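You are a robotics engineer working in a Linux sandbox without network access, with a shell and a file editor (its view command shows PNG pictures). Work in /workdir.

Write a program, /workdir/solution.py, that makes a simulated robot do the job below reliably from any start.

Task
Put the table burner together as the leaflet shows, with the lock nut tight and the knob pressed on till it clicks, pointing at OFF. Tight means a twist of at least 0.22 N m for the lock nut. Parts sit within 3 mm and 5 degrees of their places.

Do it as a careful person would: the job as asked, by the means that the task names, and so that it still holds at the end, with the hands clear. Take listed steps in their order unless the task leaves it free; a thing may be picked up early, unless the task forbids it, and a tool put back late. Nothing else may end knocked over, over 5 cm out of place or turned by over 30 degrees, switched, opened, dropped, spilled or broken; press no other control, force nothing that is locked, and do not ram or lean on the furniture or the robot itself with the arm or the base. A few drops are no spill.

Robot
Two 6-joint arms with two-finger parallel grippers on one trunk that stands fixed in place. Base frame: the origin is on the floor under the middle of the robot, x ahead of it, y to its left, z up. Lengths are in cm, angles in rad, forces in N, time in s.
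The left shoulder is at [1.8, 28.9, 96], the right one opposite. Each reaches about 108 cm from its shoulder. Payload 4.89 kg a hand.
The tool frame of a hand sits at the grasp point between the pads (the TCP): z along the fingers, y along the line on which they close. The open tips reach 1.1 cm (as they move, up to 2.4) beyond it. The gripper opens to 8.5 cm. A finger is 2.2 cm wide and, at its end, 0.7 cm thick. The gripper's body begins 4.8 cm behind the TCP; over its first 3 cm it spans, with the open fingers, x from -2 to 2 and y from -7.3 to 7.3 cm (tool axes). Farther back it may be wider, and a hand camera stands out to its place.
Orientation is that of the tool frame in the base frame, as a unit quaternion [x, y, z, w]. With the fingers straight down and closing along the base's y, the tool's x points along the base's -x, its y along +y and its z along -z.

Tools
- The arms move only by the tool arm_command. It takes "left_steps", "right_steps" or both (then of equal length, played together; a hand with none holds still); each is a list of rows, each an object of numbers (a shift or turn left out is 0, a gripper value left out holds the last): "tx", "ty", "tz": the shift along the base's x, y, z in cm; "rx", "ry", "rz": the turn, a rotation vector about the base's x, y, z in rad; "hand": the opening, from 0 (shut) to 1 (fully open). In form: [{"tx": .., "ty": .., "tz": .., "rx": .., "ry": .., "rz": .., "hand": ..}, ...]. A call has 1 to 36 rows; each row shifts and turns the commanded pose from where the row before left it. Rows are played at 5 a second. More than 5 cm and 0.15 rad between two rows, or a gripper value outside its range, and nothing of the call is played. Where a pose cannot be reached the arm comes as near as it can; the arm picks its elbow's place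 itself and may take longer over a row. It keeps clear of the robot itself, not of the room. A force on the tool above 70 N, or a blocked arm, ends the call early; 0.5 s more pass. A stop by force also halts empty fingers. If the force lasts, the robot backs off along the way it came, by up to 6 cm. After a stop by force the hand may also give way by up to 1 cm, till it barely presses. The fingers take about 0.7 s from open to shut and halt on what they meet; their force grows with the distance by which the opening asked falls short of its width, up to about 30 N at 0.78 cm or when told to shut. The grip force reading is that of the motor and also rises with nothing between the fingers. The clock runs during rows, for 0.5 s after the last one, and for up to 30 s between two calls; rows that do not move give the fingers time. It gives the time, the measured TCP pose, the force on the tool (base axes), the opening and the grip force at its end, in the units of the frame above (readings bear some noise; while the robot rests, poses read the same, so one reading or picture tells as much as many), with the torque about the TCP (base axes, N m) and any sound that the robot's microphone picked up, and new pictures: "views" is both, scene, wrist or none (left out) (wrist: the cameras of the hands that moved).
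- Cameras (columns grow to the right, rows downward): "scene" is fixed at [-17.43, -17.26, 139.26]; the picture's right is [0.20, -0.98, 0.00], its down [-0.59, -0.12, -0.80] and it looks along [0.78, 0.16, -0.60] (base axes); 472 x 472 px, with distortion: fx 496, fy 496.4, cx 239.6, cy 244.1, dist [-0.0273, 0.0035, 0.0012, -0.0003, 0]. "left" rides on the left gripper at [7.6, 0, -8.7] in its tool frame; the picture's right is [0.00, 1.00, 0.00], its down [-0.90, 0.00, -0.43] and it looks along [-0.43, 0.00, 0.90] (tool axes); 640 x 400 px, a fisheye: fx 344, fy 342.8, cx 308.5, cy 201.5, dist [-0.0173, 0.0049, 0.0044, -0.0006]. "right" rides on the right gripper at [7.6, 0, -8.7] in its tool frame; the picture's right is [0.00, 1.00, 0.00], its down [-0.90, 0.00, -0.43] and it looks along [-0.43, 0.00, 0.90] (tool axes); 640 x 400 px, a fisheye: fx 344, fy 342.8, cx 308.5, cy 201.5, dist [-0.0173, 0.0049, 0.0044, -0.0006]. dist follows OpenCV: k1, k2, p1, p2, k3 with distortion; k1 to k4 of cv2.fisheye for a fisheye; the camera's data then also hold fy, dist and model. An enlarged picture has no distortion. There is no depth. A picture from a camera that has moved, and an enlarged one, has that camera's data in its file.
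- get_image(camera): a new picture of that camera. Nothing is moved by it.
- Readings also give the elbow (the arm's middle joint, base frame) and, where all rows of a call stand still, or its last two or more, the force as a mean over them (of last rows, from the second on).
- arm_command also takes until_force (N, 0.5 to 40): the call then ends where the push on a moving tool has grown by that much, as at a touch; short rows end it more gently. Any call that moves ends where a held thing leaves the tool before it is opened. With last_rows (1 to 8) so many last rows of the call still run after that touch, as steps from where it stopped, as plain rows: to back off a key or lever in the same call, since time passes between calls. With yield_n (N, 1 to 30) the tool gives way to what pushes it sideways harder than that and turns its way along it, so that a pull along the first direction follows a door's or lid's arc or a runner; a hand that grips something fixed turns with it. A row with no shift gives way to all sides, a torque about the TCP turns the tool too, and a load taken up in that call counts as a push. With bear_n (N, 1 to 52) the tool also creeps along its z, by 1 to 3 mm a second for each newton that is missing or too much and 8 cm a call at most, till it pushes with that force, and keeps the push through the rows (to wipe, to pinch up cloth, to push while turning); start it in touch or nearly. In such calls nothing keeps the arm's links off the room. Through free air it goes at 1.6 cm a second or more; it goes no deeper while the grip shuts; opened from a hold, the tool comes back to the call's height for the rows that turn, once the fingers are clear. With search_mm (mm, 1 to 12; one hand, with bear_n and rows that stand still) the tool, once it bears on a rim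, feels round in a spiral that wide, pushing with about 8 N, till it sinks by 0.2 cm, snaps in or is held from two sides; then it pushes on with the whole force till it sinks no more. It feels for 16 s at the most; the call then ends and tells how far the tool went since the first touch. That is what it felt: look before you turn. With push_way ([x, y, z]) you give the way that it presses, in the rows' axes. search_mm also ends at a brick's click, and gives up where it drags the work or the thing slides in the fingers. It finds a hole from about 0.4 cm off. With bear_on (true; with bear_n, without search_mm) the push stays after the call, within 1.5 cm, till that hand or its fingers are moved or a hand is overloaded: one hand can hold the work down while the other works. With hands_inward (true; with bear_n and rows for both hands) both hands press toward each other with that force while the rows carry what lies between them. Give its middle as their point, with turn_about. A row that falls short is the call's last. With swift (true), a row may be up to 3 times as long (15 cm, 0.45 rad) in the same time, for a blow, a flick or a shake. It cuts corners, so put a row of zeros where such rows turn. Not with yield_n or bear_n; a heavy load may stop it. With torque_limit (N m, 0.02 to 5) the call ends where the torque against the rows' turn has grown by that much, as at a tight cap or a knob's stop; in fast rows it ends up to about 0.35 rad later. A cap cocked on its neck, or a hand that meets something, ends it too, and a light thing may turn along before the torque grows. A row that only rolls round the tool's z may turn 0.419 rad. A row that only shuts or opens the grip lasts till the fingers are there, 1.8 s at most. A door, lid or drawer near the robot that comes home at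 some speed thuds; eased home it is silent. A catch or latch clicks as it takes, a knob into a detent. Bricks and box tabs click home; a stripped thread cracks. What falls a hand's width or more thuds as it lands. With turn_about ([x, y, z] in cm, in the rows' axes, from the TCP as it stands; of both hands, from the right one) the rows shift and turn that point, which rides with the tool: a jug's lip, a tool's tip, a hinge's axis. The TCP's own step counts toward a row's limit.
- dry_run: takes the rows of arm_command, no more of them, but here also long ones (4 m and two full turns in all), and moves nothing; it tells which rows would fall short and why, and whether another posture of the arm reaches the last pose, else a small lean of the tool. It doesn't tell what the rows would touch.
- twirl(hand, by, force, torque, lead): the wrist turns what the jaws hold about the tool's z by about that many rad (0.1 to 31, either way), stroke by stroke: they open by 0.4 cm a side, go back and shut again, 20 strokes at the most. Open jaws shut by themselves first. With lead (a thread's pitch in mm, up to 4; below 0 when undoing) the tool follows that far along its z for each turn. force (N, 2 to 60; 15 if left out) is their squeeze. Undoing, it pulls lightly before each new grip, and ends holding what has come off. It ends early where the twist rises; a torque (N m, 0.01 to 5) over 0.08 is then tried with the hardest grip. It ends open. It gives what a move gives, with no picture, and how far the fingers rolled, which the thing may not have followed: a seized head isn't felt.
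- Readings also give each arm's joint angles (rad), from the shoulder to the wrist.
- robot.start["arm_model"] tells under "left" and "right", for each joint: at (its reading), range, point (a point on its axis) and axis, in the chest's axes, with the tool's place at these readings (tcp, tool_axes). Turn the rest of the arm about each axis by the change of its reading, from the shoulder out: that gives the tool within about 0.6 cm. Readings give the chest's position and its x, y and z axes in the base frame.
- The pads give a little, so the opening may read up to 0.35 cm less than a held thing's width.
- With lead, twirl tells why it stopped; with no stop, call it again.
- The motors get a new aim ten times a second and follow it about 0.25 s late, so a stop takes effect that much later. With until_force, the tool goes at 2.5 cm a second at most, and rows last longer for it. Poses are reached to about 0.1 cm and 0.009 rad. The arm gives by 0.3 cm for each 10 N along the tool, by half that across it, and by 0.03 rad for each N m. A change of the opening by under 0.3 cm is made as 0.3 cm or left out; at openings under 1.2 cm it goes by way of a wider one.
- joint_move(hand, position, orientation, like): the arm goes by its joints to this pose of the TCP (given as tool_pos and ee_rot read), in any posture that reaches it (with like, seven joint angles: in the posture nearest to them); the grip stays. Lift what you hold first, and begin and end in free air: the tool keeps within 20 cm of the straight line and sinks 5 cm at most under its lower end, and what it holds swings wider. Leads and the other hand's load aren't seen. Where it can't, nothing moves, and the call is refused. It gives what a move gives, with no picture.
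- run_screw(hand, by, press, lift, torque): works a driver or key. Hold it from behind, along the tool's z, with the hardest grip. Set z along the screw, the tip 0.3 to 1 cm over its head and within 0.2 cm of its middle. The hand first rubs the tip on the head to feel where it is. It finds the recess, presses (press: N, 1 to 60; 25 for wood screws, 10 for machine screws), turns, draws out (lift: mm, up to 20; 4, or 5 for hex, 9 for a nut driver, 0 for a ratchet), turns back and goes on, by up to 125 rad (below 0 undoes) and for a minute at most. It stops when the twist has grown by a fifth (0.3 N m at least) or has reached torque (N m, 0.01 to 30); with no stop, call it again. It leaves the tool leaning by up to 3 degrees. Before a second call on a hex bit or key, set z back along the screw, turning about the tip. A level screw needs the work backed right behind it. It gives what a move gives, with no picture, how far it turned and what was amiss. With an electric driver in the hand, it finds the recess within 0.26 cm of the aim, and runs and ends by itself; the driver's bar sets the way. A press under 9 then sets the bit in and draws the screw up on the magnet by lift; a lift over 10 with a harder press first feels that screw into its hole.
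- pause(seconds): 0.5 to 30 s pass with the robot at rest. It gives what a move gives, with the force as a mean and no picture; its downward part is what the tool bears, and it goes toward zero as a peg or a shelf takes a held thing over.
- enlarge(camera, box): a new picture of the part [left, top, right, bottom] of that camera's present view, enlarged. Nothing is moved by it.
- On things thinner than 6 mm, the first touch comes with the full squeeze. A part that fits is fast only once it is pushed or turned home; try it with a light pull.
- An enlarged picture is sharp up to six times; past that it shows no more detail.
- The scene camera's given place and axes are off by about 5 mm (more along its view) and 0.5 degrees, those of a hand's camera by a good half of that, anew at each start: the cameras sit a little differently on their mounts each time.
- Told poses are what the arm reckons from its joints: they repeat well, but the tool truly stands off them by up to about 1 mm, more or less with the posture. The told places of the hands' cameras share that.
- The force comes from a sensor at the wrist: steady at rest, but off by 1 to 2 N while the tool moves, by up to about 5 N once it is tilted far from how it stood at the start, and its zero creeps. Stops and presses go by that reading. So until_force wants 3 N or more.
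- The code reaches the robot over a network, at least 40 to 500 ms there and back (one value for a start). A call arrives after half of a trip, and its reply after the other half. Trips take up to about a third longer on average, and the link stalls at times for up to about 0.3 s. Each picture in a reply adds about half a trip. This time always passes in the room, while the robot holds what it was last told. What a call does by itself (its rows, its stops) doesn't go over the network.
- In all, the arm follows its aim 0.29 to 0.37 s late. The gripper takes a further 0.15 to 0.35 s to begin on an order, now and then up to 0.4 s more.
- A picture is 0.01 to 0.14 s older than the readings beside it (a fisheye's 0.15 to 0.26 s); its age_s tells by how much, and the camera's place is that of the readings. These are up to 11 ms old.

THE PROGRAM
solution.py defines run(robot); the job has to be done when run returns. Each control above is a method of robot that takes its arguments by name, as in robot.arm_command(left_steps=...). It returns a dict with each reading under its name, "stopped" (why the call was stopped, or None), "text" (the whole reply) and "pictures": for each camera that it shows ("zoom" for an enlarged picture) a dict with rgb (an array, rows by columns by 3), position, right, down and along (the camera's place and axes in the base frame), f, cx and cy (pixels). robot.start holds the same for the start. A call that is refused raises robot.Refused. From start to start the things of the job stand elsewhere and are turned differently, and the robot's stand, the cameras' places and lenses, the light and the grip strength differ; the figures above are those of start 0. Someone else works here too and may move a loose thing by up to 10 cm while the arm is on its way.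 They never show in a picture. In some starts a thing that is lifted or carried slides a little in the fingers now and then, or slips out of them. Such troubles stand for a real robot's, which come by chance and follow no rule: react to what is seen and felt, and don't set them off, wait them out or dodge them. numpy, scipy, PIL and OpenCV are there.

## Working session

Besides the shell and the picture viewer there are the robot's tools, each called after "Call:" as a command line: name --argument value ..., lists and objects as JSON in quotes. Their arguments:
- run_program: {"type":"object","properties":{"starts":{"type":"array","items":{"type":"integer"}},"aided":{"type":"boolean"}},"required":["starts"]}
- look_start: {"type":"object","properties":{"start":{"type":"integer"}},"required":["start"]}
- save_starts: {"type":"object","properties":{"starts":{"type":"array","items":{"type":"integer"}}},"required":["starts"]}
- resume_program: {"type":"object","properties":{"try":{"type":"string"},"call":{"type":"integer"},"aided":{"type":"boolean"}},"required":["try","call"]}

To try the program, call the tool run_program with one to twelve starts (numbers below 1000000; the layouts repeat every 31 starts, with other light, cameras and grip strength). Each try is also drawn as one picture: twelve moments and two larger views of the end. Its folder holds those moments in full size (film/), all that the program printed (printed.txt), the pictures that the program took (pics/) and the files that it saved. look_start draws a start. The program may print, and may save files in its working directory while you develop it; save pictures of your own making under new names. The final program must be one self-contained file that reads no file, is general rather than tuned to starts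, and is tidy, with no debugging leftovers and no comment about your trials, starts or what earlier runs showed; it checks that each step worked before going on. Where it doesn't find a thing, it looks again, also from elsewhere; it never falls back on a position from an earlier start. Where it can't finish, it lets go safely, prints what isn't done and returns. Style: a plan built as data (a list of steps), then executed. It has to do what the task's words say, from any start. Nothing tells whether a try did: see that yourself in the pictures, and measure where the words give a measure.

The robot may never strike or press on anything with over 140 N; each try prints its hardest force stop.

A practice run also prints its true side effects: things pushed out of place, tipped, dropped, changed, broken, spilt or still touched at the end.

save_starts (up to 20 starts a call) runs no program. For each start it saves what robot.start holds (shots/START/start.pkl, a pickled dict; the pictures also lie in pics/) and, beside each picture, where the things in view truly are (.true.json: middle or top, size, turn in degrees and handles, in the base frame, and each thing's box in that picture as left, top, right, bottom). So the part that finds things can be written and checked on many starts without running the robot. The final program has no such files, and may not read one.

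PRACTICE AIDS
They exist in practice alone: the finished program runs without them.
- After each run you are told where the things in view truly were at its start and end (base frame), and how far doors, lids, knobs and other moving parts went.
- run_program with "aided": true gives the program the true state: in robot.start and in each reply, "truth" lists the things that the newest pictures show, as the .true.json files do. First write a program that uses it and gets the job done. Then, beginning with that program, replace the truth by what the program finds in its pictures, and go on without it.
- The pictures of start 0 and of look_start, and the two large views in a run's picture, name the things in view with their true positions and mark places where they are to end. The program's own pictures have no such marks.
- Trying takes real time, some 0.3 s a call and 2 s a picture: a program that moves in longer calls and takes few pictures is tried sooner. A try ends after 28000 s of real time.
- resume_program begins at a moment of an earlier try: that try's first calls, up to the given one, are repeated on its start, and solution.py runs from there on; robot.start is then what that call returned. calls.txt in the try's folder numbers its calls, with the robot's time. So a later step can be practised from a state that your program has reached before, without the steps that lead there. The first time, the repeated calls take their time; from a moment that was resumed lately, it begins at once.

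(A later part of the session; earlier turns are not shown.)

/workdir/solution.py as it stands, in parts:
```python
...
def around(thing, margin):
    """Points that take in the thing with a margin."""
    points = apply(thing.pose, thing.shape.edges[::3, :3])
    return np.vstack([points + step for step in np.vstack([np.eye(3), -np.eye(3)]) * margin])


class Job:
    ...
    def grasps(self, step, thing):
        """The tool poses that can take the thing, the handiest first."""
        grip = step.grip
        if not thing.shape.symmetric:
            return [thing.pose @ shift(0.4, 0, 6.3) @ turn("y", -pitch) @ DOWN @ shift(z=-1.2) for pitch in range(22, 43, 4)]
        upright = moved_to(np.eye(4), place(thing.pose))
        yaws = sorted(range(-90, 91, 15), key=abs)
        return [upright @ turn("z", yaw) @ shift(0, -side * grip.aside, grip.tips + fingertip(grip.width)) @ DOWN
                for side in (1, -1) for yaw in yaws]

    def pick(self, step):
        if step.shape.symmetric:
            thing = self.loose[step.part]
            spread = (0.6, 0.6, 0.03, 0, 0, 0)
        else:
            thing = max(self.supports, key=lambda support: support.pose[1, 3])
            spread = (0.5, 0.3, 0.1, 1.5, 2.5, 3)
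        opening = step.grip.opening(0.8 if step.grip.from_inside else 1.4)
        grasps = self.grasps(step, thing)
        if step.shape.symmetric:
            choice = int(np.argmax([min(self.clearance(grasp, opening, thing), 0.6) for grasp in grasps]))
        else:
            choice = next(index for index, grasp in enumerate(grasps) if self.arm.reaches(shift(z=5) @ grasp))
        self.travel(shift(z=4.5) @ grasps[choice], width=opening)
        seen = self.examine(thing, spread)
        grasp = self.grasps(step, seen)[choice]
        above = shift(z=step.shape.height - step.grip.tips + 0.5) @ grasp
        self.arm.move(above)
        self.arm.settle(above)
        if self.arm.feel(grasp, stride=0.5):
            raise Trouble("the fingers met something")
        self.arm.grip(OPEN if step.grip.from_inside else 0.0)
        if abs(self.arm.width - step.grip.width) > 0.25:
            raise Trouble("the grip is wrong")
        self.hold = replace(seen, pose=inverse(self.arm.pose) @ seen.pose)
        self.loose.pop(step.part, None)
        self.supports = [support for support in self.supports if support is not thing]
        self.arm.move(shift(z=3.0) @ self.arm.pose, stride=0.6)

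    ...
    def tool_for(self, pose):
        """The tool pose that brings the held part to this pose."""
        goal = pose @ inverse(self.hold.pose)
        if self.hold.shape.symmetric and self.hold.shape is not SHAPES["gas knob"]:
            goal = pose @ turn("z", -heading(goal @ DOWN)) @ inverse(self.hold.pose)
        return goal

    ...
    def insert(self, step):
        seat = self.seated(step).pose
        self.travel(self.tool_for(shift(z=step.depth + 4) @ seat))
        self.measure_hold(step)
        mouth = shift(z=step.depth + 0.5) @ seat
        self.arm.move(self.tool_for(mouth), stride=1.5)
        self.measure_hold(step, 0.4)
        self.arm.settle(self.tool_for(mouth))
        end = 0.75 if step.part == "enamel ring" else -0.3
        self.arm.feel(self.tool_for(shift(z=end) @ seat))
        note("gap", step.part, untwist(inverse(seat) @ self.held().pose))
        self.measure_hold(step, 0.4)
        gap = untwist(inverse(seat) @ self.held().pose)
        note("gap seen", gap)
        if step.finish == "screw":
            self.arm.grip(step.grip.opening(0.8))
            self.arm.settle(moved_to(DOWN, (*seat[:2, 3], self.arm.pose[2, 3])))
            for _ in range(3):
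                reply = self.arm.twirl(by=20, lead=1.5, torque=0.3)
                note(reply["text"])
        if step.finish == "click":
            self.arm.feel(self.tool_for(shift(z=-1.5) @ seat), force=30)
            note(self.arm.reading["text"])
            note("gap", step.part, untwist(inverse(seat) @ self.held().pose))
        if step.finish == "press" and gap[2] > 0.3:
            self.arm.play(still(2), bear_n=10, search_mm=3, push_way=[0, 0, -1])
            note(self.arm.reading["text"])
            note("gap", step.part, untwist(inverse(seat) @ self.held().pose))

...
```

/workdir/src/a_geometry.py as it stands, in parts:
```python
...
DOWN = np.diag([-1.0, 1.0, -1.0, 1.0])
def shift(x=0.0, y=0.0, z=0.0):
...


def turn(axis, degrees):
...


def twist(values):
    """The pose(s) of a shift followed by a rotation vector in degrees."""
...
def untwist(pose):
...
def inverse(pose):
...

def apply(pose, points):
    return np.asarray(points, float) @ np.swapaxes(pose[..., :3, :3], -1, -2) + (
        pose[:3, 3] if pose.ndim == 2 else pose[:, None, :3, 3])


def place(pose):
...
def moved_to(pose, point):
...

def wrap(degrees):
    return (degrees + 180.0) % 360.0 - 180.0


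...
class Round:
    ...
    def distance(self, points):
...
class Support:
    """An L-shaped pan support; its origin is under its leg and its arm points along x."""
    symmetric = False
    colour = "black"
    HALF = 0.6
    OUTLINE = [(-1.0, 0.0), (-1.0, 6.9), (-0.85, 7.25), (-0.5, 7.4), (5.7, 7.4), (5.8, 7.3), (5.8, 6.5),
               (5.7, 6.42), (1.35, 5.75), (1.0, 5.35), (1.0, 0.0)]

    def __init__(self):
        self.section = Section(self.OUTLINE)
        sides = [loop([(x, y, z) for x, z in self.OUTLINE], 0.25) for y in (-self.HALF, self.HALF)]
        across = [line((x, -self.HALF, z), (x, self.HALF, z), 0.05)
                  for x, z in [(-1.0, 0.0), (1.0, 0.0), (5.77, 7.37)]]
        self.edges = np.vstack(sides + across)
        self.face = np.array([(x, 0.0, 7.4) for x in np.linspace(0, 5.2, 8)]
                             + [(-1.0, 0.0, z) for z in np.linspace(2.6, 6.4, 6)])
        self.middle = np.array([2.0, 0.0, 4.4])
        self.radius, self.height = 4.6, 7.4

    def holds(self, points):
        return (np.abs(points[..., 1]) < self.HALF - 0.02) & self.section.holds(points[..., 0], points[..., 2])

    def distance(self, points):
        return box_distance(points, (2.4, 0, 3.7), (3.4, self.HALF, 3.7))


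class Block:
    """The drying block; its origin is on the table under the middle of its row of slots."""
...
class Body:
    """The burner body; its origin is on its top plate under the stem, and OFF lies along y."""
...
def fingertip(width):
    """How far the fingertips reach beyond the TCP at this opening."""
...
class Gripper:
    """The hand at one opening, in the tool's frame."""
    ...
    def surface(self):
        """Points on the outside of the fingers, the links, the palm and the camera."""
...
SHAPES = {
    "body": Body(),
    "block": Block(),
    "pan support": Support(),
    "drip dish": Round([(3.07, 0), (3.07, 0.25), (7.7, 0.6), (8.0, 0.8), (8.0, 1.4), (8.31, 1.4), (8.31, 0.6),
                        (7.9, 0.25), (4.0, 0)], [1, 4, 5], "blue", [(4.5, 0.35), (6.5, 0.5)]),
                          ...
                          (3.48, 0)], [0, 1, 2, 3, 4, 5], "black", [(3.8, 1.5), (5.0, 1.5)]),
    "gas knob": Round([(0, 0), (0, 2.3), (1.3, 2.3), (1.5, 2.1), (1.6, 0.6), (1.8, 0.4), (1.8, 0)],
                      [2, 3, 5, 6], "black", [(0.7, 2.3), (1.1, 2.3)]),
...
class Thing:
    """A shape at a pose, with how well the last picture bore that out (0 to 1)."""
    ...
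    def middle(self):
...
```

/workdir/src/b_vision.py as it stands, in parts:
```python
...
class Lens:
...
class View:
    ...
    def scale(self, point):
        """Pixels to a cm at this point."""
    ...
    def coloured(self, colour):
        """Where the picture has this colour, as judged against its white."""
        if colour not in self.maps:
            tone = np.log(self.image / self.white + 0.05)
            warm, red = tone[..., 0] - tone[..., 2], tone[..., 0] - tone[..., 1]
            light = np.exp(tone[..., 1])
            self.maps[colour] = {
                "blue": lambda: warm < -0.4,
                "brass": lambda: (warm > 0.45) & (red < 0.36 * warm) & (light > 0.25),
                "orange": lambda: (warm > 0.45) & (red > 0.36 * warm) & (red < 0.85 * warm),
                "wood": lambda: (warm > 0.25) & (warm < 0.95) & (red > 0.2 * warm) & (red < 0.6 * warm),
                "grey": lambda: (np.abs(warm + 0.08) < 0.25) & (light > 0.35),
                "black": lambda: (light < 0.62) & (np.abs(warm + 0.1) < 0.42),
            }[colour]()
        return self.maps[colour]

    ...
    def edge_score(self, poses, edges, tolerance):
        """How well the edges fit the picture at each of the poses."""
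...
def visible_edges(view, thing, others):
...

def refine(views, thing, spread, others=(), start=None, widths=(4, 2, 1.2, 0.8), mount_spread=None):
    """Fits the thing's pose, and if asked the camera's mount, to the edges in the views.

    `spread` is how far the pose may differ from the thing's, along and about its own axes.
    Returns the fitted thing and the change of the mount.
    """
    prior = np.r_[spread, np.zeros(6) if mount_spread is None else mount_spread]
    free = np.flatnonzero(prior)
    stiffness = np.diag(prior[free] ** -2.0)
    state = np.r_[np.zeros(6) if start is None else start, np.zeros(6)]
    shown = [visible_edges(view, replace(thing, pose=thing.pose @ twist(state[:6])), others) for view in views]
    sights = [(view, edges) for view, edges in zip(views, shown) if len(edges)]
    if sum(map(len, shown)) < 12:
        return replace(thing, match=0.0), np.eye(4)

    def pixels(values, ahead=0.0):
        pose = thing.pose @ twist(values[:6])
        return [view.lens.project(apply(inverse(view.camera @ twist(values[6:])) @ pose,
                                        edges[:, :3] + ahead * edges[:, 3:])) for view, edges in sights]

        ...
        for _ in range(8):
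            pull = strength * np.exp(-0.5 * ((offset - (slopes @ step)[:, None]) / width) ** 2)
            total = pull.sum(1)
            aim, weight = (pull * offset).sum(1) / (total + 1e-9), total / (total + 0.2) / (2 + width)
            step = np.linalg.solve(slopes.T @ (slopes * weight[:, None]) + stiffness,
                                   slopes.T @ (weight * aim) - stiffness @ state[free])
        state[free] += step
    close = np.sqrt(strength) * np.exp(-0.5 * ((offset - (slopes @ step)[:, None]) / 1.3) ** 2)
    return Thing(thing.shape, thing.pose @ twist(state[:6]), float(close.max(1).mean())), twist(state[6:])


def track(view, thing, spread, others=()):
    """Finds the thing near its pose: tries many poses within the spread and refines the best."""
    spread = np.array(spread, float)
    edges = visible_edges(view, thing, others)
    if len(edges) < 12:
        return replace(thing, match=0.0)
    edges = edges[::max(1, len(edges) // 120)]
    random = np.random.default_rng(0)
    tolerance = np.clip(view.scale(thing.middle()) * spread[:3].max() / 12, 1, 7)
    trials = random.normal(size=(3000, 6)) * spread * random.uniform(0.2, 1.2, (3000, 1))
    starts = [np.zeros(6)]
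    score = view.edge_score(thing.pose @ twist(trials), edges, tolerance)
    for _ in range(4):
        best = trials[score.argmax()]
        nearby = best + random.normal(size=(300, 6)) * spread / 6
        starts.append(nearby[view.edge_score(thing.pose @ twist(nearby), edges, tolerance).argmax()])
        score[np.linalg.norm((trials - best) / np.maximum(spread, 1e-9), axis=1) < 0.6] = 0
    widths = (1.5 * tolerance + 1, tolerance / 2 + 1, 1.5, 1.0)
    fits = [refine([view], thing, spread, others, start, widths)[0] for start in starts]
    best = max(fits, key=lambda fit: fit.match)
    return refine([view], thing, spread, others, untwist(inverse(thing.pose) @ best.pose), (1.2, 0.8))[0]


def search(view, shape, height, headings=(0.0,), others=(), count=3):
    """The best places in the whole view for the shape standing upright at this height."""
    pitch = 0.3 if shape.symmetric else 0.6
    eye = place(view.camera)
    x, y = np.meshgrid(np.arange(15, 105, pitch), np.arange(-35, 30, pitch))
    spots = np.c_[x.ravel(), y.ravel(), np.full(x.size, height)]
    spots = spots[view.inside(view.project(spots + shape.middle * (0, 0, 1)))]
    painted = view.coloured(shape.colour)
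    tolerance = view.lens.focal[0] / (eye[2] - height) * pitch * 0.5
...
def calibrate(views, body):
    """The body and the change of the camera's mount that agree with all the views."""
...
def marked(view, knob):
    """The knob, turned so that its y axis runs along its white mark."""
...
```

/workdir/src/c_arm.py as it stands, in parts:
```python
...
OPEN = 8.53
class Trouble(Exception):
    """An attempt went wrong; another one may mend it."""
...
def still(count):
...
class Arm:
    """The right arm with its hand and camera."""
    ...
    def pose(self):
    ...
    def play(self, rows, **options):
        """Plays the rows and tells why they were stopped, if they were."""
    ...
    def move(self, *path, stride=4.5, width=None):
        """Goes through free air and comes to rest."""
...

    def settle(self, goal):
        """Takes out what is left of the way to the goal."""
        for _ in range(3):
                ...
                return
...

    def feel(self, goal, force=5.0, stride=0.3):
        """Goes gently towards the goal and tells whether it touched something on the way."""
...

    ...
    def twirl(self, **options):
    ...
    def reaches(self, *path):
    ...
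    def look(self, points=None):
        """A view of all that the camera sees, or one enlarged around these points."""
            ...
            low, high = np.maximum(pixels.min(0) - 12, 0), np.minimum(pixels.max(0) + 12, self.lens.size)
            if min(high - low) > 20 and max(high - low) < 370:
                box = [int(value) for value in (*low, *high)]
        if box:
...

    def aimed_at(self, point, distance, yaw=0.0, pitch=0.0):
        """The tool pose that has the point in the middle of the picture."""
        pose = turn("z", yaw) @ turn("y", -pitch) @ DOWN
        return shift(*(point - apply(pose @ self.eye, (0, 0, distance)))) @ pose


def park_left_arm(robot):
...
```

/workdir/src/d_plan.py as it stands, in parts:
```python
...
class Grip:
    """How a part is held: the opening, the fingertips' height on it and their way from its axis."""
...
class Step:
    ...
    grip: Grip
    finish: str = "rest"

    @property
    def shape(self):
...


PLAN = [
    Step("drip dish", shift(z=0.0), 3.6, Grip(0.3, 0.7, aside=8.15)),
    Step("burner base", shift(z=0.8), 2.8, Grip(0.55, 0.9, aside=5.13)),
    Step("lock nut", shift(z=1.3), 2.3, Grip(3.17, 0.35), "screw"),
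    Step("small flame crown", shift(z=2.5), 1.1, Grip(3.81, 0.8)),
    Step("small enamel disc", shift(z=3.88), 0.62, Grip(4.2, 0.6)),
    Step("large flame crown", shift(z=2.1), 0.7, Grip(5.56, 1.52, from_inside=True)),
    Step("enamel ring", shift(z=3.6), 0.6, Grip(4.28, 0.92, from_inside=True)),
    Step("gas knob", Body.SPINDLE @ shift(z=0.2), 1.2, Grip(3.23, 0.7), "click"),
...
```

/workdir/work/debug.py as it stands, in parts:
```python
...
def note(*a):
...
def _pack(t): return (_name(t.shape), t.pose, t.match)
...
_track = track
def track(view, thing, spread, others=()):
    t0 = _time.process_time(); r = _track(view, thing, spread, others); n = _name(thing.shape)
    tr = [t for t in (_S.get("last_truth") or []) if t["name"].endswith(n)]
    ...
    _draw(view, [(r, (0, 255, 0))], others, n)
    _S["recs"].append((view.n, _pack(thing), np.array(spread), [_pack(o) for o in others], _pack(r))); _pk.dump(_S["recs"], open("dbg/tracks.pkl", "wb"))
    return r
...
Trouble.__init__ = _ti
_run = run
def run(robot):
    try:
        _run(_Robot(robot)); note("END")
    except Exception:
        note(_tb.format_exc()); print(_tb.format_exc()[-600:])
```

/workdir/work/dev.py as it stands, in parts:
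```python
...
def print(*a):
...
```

View /workdir/work/a.png

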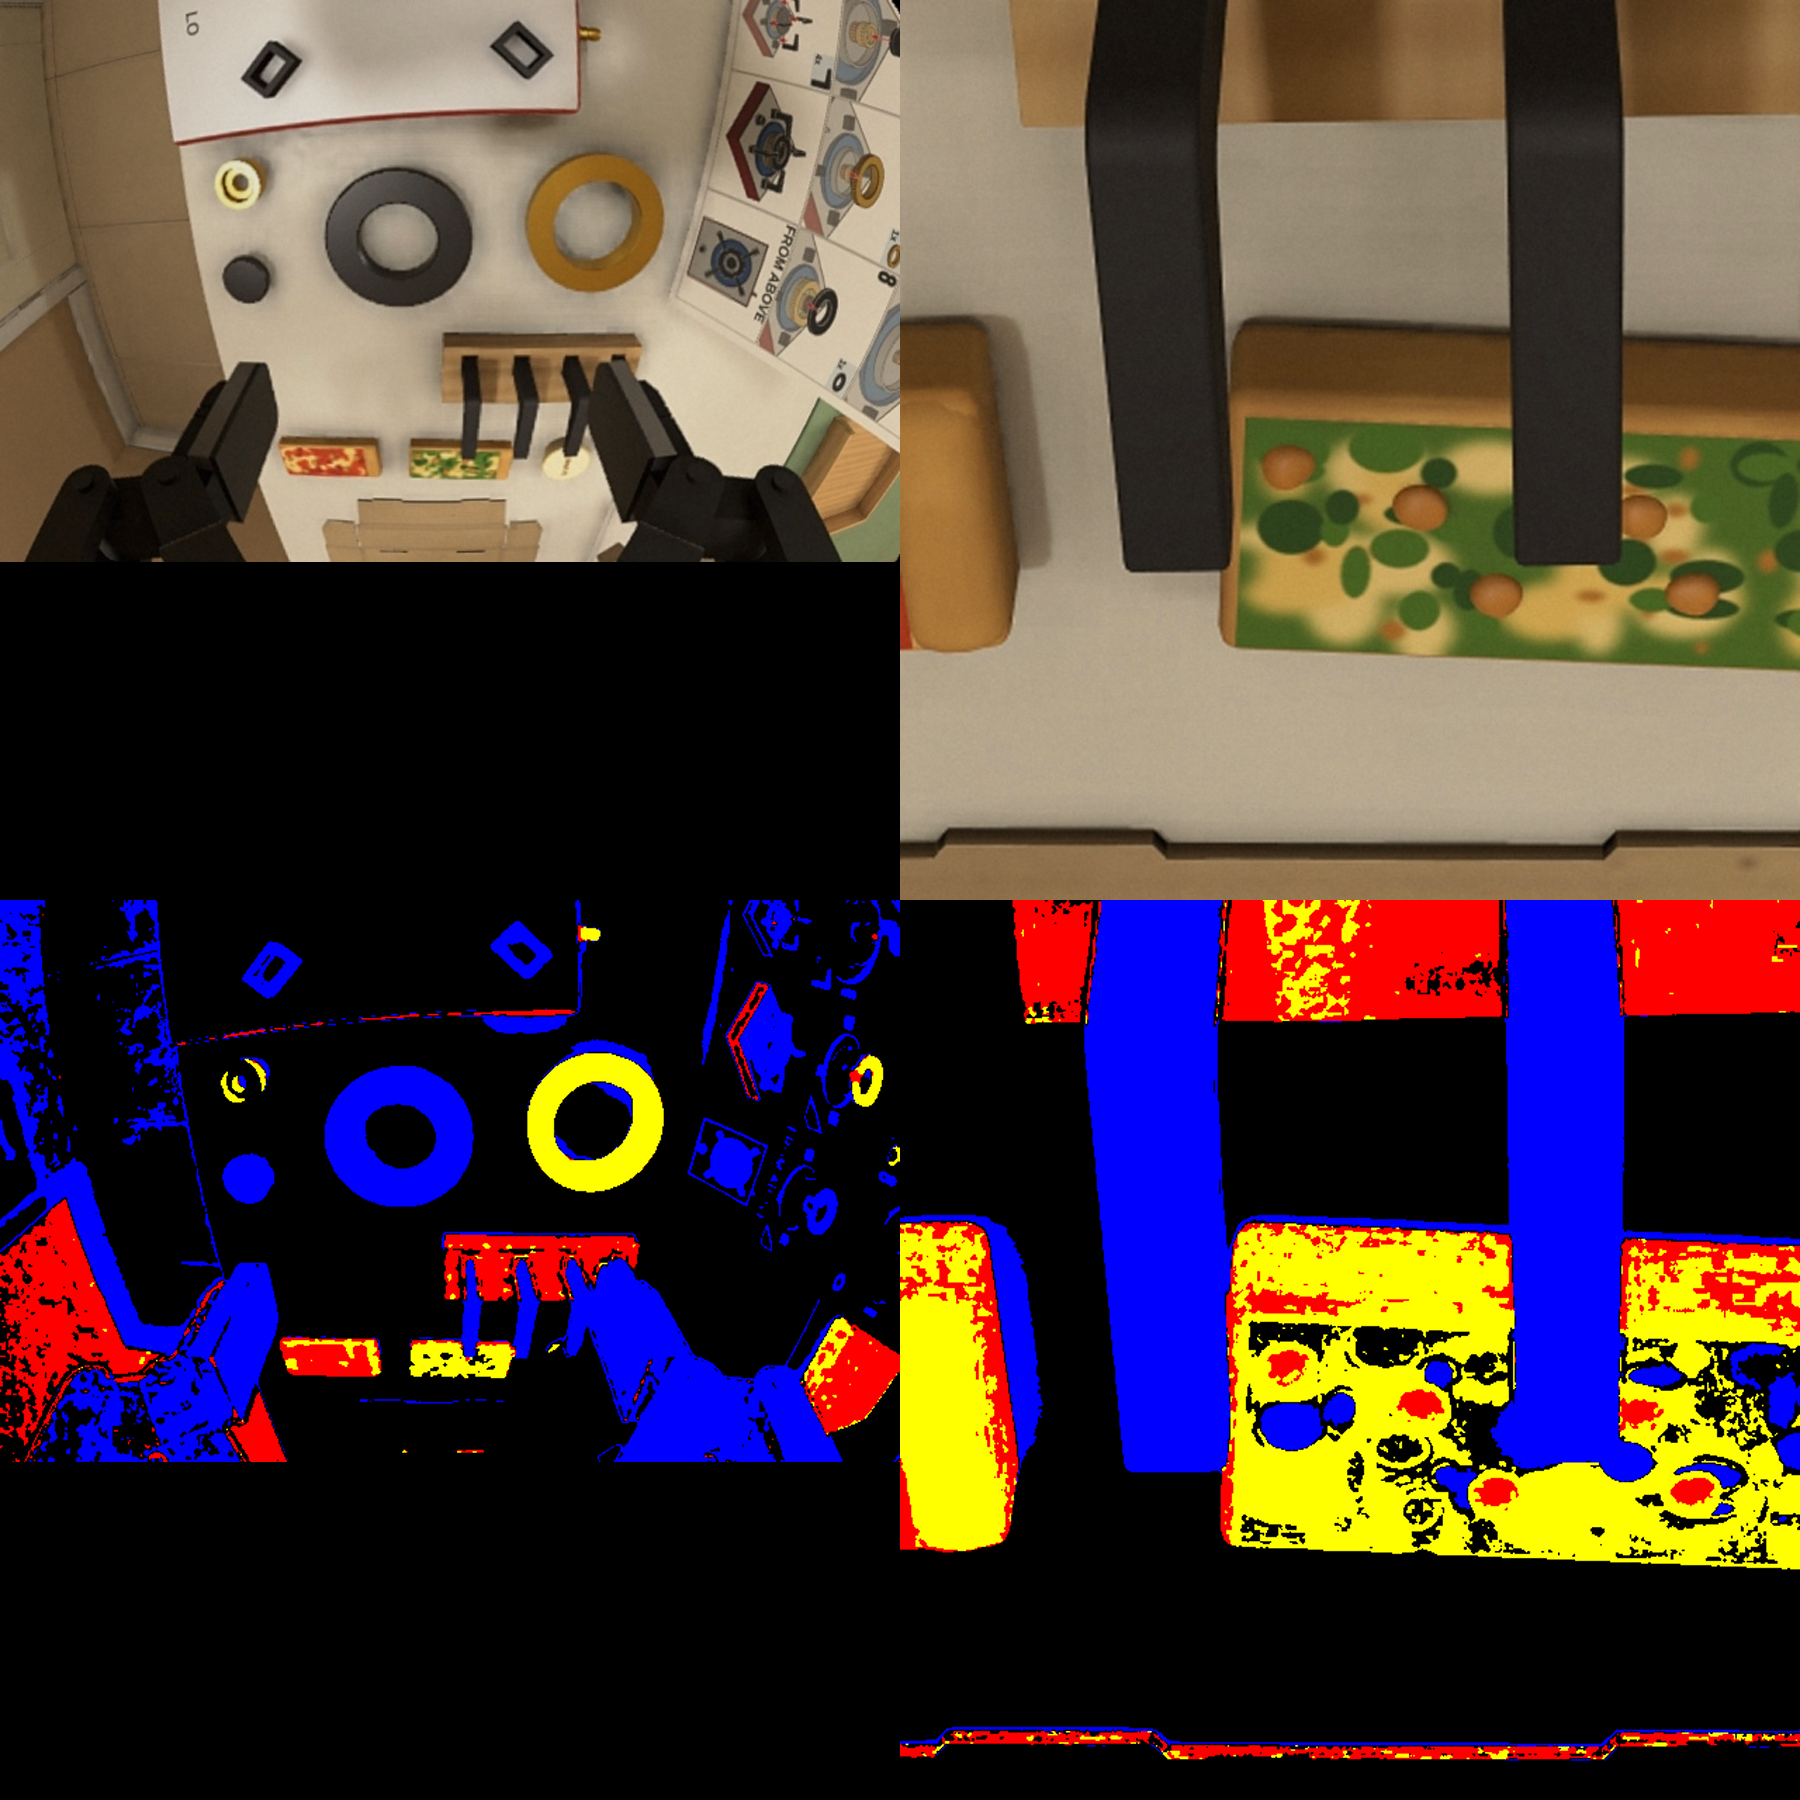

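```bash
cd /workdir && python3 - <<'E'
import re
p='src/b_vision.py'; s=open(p).read()
s=s.replace('''"brass": lambda: (warm > 0.45) & (red < 0.36 * warm) & (light > 0.25),''','''"brass": lambda: ((warm > 0.45) & (red < 0.36 * warm) & (light > 0.25))
                | ((self.image[..., 1] > 238) & (light > 1.1)),''')
s=s.replace('''def refine(views, thing, spread, others=(), start=None, widths=(4, 2, 1.2, 0.8), mount_spread=None):
    """Fits the thing's pose, and if asked the camera's mount, to the edges in the views.

    `spread` is how far the pose may differ from the thing's, along and about its own axes.
    Returns the fitted thing and the change of the mount.
    """''','''def refine(views, thing, spread, others=(), frame=None, start=None, widths=(4, 2, 1.2, 0.8), mount_spread=None):
    """Fits the thing's pose, and if asked the camera's mount, to the edges in the views.

    `spread` is how far the pose may differ from the thing's, along and about the axes of `frame`
    (its own, if left out). Returns the fitted thing and the change of the mount.
    """
    frame = thing.pose if frame is None else frame''')
s=s.replace("replace(thing, pose=thing.pose @ twist(state[:6])), others) for view","replace(thing, pose=varied(thing.pose, frame, state[:6])), others) for view")
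s=s.replace("        pose = thing.pose @ twist(values[:6])\n        return [view.lens","        pose = varied(thing.pose, frame, values[:6])\n        return [view.lens")
s=s.replace("return Thing(thing.shape, thing.pose @ twist(state[:6]), float","return Thing(thing.shape, varied(thing.pose, frame, state[:6]), float")
a=s.index("def track("); b=s.index("def search(")
s=s[:a]+'''def track(view, thing, spread, others=(), frame=None):
    """Finds the thing near its pose: tries many poses within the spread and refines the best."""
    spread, frame = np.array(spread, float), thing.pose if frame is None else frame
    edges = visible_edges(view, thing, others)
    if len(edges) < 12:
        return replace(thing, match=0.0)
    edges = edges[::max(1, len(edges) // 120)]
    random = np.random.default_rng(0)
    sway = max(spread[:3].max(), np.radians(spread[3:].max()) * thing.shape.radius)
    tolerance = np.clip(view.scale(thing.middle()) * sway / 12, 1, 7)
    trials = random.normal(size=(3000, 6)) * spread * random.uniform(0.2, 1.2, (3000, 1))
    starts = [np.zeros(6)]
    score = view.edge_score(varied(thing.pose, frame, trials), edges, tolerance)
    for _ in range(4):
        best = trials[score.argmax()]
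        nearby = best + random.normal(size=(300, 6)) * spread / 6
        starts.append(nearby[view.edge_score(varied(thing.pose, frame, nearby), edges, tolerance).argmax()])
        score[np.linalg.norm((trials - best) / np.maximum(spread, 1e-9), axis=1) < 0.6] = 0
    widths = (1.5 * tolerance + 1, tolerance / 2 + 1, 1.5, 1.0)
    fits = [refine([view], thing, spread, others, frame, start, widths)[0] for start in starts]
    best = max(fits, key=lambda fit: fit.match)
    start = untwist(inverse(frame) @ best.pose @ inverse(thing.pose) @ frame)
    return refine([view], thing, spread, others, frame, start, (1.2, 0.8))[0]


'''+s[b:]
open(p,'w').write(s)
p='src/a_geometry.py'; s=open(p).read()
s=s.replace('''def apply(pose, points):''','''def varied(pose, frame, values):
    """The pose(s) after a twist that is given in the axes of the frame."""
    return frame @ twist(values) @ (inverse(frame) @ pose)


def apply(pose, points):''')
s=s.replace('''def wrap(degrees):''','''def yaw(tool):
    """How far a hand is turned about the upright, within the span that the wrist covers."""
    return (np.degrees(np.arctan2(-tool[0, 1], tool[1, 1])) + 155) % 360 - 155


def between(start, goal, share):
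    """A tool pose on the way between two, turning only within the wrist's span."""
    first, last = (turn("z", -yaw(pose)) @ moved_to(pose, (0, 0, 0)) for pose in (start, goal))
    tilted = first @ twist(untwist(inverse(first) @ last) * share)
    turned = turn("z", yaw(start) + share * (yaw(goal) - yaw(start))) @ tilted
    return moved_to(turned, place(start) + share * (place(goal) - place(start)))


def raised(pose, height):
    return shift(z=max(0.0, height - pose[2, 3])) @ pose


def wrap(degrees):''')
open(p,'w').write(s)
p='src/c_arm.py'; s=open(p).read()
a=s.index("    def settle("); b=s.index("    def feel(")
s=s[:a]+s[b:]
s=s.replace("def aimed_at(self, point, distance, yaw=0.0, pitch=0.0):","def aimed_at(self, point, distance, angle=0.0, pitch=0.0):").replace('turn("z", yaw) @ turn("y", -pitch) @ DOWN','turn("z", angle) @ turn("y", -pitch) @ DOWN')
s=s.replace('''                box = [int(value) for value in (*low, *high)]''','''                box = [int(value) for value in (*low, *high)]''').replace("max(high - low) < 370","max(high - low) < 340")
open(p,'w').write(s)
p='src/d_plan.py'; s=open(p).read()
s=s.replace('''    finish: str = "rest"
''','''    finish: str = "rest"
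    let_go_above: float = 0.0
''').replace("Grip(4.28, 0.92, from_inside=True))","Grip(4.28, 0.92, from_inside=True), let_go_above=0.75)")
open(p,'w').write(s)
p='work/debug.py'; s=open(p).read()
s=s.replace("def track(view, thing, spread, others=()):","def track(view, thing, spread, others=(), frame=None):").replace("_track(view, thing, spread, others);","_track(view, thing, spread, others, frame);").replace("[_pack(o) for o in others], _pack(r)))","[_pack(o) for o in others], _pack(r), frame))")
s=s.replace('''_run = run
''','''_carry = Job.carry_out
def _co(self, step):
    i = PLAN.index(step); note("==== STEP", i, step.part)
    _pk.dump(dict(i=i, call=_S["n"], body=_pack(self.body), mount=self.arm.mount, eye=self.arm.eye, lens=self.arm.lens.__dict__, loose={k: _pack(v) for k, v in self.loose.items()}, supports=[_pack(v) for v in self.supports]), open("dbg/state%02d.pkl" % i, "wb"))
    return _carry(self, step)
Job.carry_out = _co
_RESUME = None
def _resume(robot):
    import base64; st = _pk.loads(base64.b64decode(_RESUME)); un = lambda p: Thing(SHAPES[p[0]], p[1], p[2])
    def ainit(self, robot):
        self.robot, self.reading, self.mount, self.eye = robot, robot.arm_command(right_steps=still(1)), st["mount"], st["eye"]
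        self.lens = Lens.__new__(Lens); self.lens.__dict__.update(st["lens"])
    Arm.__init__ = ainit; _S["n"] = st["call"]
    def prep(self):
        self.body = un(st["body"]); self.loose = {k: un(v) for k, v in st["loose"].items()}; self.supports = [un(v) for v in st["supports"]]; self.done = list(PLAN[:st["i"]])
    Job.prepare = prep
_run = run
''').replace('''    try:
        _run(_Robot''','''    if _RESUME: _resume(robot)
    try:
        _run(_Robot''')
open(p,'w').write(s)
E
cat > work/build.sh <<'E'
#!/bin/sh
# build.sh [final | state.pkl]
cd /workdir; cat src/[a-z]_*.py > solution.py
if [ "$1" != final ]; then cat work/debug.py >> solution.py; fi
case "$1" in *.pkl) python3 -c "
import base64,pickle,sys
b=open('$1','rb').read(); print('resume at call',pickle.loads(b)['call'])
open('solution.py','a').write('_RESUME = %r\n'%base64.b64encode(b))";; esac
python3 -c "import ast;ast.parse(open('/workdir/solution.py').read())" && wc -l solution.py
E
cat > src/e_job.py <<'E'
# ---------------------------------------------------------------------------------------------
# Doing it
# ---------------------------------------------------------------------------------------------

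TABLE_GUESS = 74.0
LOOKOUTS = [shift(x, y, z) @ turn("z", angle) @ DOWN for x, y, z, angle in [
    (52, -6, 104, 0), (30, -7, 103, 0), (72, -6, 101, 0), (70, -20, 102, 25), (42, -18, 102, 60), (62, 4, 104, -50)]]
CALIBRATION = [(0, 25), (100, 5), (50, -15), (-50, -15), (-100, 5)]
ATTEMPTS = 6
GOOD = 0.62


def around(thing, margin):
    """Points that take in the thing with a margin."""
    points = apply(thing.pose, thing.shape.edges[::3, :3])
    return np.vstack([points + step for step in np.vstack([np.eye(3), -np.eye(3)]) * margin])


class Job:
    def __init__(self, robot):
        self.robot, self.arm = robot, Arm(robot)
        self.body = None
        self.loose = {}
        self.supports = []
        self.done = []
        self.hold = None
        self.last_place = None

    # --- what is where ---

    @property
    def table(self):
        return self.body.pose[2, 3] - Body.HEIGHT

    def seated(self, step):
        return Thing(step.shape, self.body.pose @ step.seat)

    def held(self):
        return replace(self.hold, pose=self.arm.pose @ self.hold.pose)

    def things(self, but=None):
        things = [self.body, *map(self.seated, self.done), *self.loose.values(), *self.supports]
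        return [thing for thing in things if thing is not but]

    def room(self, points, but=None):
        """How far the points stay from all known things."""
        return min(thing.shape.distance(apply(inverse(thing.pose), points)).min() for thing in self.things(but))

    def examine(self, thing, spread, margin=1.0, frame=None):
        view = self.arm.look(around(thing, margin))
        seen = track(view, thing, spread, self.things(thing), frame)
        return marked(view, seen) if thing.shape is SHAPES["gas knob"] else seen

    def travel(self, goal, width=None, margin=2.5):
        """Goes to the goal, as high as it takes for the hand and its load to pass over everything."""
        start = self.arm.pose
        points = Gripper(self.arm.width if width is None else width).surface()
        if self.hold:
            points = np.vstack([points, apply(self.hold.pose, self.hold.shape.edges[::3, :3])])
        for height in self.table + np.arange(8, 28):
            path = [between(raised(start, height), raised(goal, height), share) for share in np.linspace(0, 1, 25)]
            if self.room(np.vstack([apply(pose, points) for pose in path])) > margin:
                break
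        path = path[::12]
        for index in (0, -1):
            if np.hypot(path[index][0, 3] - 6, path[index][1, 3] + 42) > 88:
                path[index] = shift(x=-0.5 * (path[index][2, 3] - (start, goal)[index][2, 3])) @ path[index]
        self.arm.move(*path, goal, stride=3.0 if self.hold else 4.5, width=width)

    # --- getting ready ---

    def prepare(self):
        park_left_arm(self.robot)
        self.arm.move(LOOKOUTS[0], width=OPEN)
        view = self.arm.look()
        body = search(view, SHAPES["body"], TABLE_GUESS + Body.HEIGHT, range(-20, 21, 5))[0]
        views = []
        for angle, pitch in CALIBRATION:
            self.arm.move(self.arm.aimed_at(place(body.pose), 28, angle, pitch))
            views.append(self.arm.look(around(body, 0.5)))
        self.body, self.arm.mount = calibrate(views + [view], body)
        self.survey([step.part for step in PLAN if step.shape.symmetric] + ["block"], LOOKOUTS[1:] + LOOKOUTS[:1])
        self.supports = [Thing(SHAPES["pan support"], self.loose["block"].pose @ slot) for slot in Block.SLOTS]

    def survey(self, names, lookouts):
        missing = list(names)
        for lookout in lookouts:
            if missing:
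                self.travel(lookout, OPEN)
                view = self.arm.look()
                missing = [name for name in missing if not self.spot(name, view)]
        return not missing

    def spot(self, name, view):
        shape = SHAPES[name]
        guesses = search(view, shape, self.table, (0,) if shape.symmetric else range(-30, 31, 5), self.things())
        for guess in guesses:
            near = np.linalg.norm(place(guess.pose) - place(view.camera)) < 50
            if guess.match > 0.4 and near and self.room(guess.middle()[None]) > 0:
                seen = self.examine(guess, (0.5, 0.5, 0.1, 0, 0, 0 if shape.symmetric else 3))
                if seen.match > GOOD:
                    self.loose[name] = seen
                    return True
        return False

    # --- picking up ---

    def grasps(self, step, thing):
        """The tool poses that can take the thing, the handiest first."""
        grip = step.grip
        if not thing.shape.symmetric:
            return [thing.pose @ shift(0.4, 0, 6.3) @ turn("y", -pitch) @ DOWN @ shift(z=-1.2)
                    for pitch in range(22, 43, 4)]
        upright = moved_to(np.eye(4), place(thing.pose))
        angles = sorted(range(-90, 91, 15), key=abs)
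        return [upright @ turn("z", angle) @ shift(0, -side * grip.aside, grip.tips + fingertip(grip.width)) @ DOWN
                for side in (1, -1) for angle in angles]

    def pick(self, step):
        if step.shape.symmetric:
            if step.part not in self.loose:
                near = self.arm.aimed_at(np.r_[self.last_place[:2], self.table], 36) if self.last_place is not None else LOOKOUTS[0]
                if not self.survey([step.part], [near] + LOOKOUTS):
                    raise RuntimeError(f"the {step.part} is not to be seen")
            thing = self.loose[step.part]
            spread = (0.6, 0.6, 0.03, 0, 0, 0)
        else:
            thing = max(self.supports, key=lambda support: support.pose[1, 3])
            spread = (0.5, 0.3, 0.1, 1.5, 2.5, 3)
        opening = step.grip.opening(0.8 if step.grip.from_inside else 1.4)
        grasps = self.grasps(step, thing)
        if step.shape.symmetric:
            choice = int(np.argmax([min(self.room(apply(grasp, Gripper(opening).surface()), thing), 0.6) for grasp in grasps]))
        else:
            choice = next((index for index, grasp in enumerate(grasps) if self.arm.reaches(shift(z=5) @ grasp)), -1)
        self.travel(shift(z=4.5) @ grasps[choice], opening)
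        seen = self.examine(thing, spread)
        self.last_place = place(thing.pose)
        self.loose.pop(step.part, None)
        if seen.match < GOOD - 0.1:
            raise Trouble(f"the {step.part} is not where it was")
        grasp = self.grasps(step, seen)[choice]
        self.arm.move(shift(z=step.shape.height - step.grip.tips + 0.5) @ grasp)
        if self.arm.feel(grasp, stride=0.5):
            raise Trouble("the fingers met something")
        self.arm.grip(OPEN if step.grip.from_inside else 0.0)
        if abs(self.arm.width - step.grip.width) > 0.25:
            self.arm.grip(opening)
            raise Trouble("the grip is wrong")
        self.hold = replace(seen, pose=inverse(self.arm.pose) @ seen.pose)
        self.supports = [support for support in self.supports if support is not thing]
        self.arm.move(shift(z=3.0) @ self.arm.pose, stride=0.6)

    # --- putting on ---

    def tool_for(self, pose):
        """The tool pose that brings the held part to this pose."""
        goal = pose @ inverse(self.hold.pose)
        if self.hold.shape.symmetric and self.hold.shape is not SHAPES["gas knob"]:
            goal = pose @ turn("z", -yaw(goal)) @ inverse(self.hold.pose)
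        return goal

    def check_hold(self, step):
        if self.hold and abs(self.arm.width - step.grip.width) > min(0.6, 0.7 * step.grip.width):
            self.last_place, self.hold = place(self.held().pose), None
            raise Trouble(f"the {step.part} has slipped out of the fingers")

    def measure_hold(self, step):
        self.check_hold(step)
        tool = self.arm.pose
        pinch = tool @ shift(z=fingertip(step.grip.width) - (0.5 if step.shape.symmetric else 1.2))
        spread = np.array((0.15, 0.06, 0.15, 3 if step.grip.aside else 1, 3, 1) if step.shape.symmetric
                          else (0.25, 0.05, 0.25, 0.3, 2, 0.3))
        seen = self.examine(self.held(), spread, 0.4, pinch)
        if seen.match < 0.75:
            wide = self.examine(self.held(), spread * (4, 2, 4, 4, 4, 2), 1.5, pinch)
            seen = max(seen, wide, key=lambda thing: thing.match - 0.05 * (thing is wide))
        self.hold = replace(seen, pose=inverse(tool) @ seen.pose)

    def gap(self, step):
        return untwist(inverse(self.seated(step).pose) @ self.held().pose)

    def insert(self, step):
        seat = self.seated(step).pose
        self.measure_hold(step)
        over = max(step.depth, 3.3 if step.grip.from_inside else 0)
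        self.travel(self.tool_for(shift(z=over + 2.0 + step.grip.aside / 5) @ seat), margin=1.5 + step.grip.aside / 5)
        self.measure_hold(step)
        mouth = shift(z=max(step.depth, step.let_go_above) + 0.5) @ seat
        self.arm.move(self.tool_for(mouth), stride=1.5)
        self.measure_hold(step)
        self.arm.feel(self.tool_for(shift(z=step.let_go_above or -0.3) @ seat))
        note("gap", step.part, self.gap(step))
        self.measure_hold(step)
        gap = self.gap(step)
        note("gap seen", gap)
        if step.finish == "screw":
            self.arm.grip(step.grip.opening(0.8))
            self.hold = None
            self.arm.move(moved_to(DOWN, (*seat[:2, 3], self.arm.pose[2, 3])))
            for _ in range(3):
                if "torque asked" in self.arm.twirl(by=31, lead=1.5, torque=0.33)["text"]:
                    break
        if step.finish == "click":
            self.arm.feel(self.tool_for(shift(z=-1.5) @ seat), force=30)
            note("gap", step.part, self.gap(step))
        if step.finish == "press" and gap[2] > 0.3:
            self.arm.play(still(2), bear_n=10, search_mm=3, push_way=[0, 0, -1])
            note("gap", step.part, self.gap(step))

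    def release(self, step):
        self.arm.grip(step.grip.opening(0.4 if step.grip.from_inside else 1.0))
        self.hold = None
        self.arm.move(shift(z=4) @ self.arm.pose, stride=1.0)

    def confirm(self, step):
        seat = self.seated(step)
        if step.shape.symmetric:
            self.arm.move(self.arm.aimed_at(seat.middle(), 24), width=OPEN)
        seen = self.examine(seat, (0.2, 0.2, 0.3, 3, 3, 0 if step.shape.symmetric else 2))
        note("confirm", step.part, untwist(inverse(seat.pose) @ seen.pose), seen.match)
        self.done.append(step)

    def carry_out(self, step):
        for _ in range(ATTEMPTS):
            try:
                self.check_hold(step)
                if not self.hold:
                    self.pick(step)
                self.insert(step)
                self.release(step)
                self.confirm(step)
                return
            except Trouble as trouble:
                print(trouble)
        raise RuntimeError("gave up")


def run(robot):
    job = Job(robot)
    job.prepare()
    for step in PLAN[len(job.done):]:
        job.carry_out(step)
    job.travel(LOOKOUTS[0])
    job.arm.look()
E
work/build.sh
```

```text
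1087 solution.py
```

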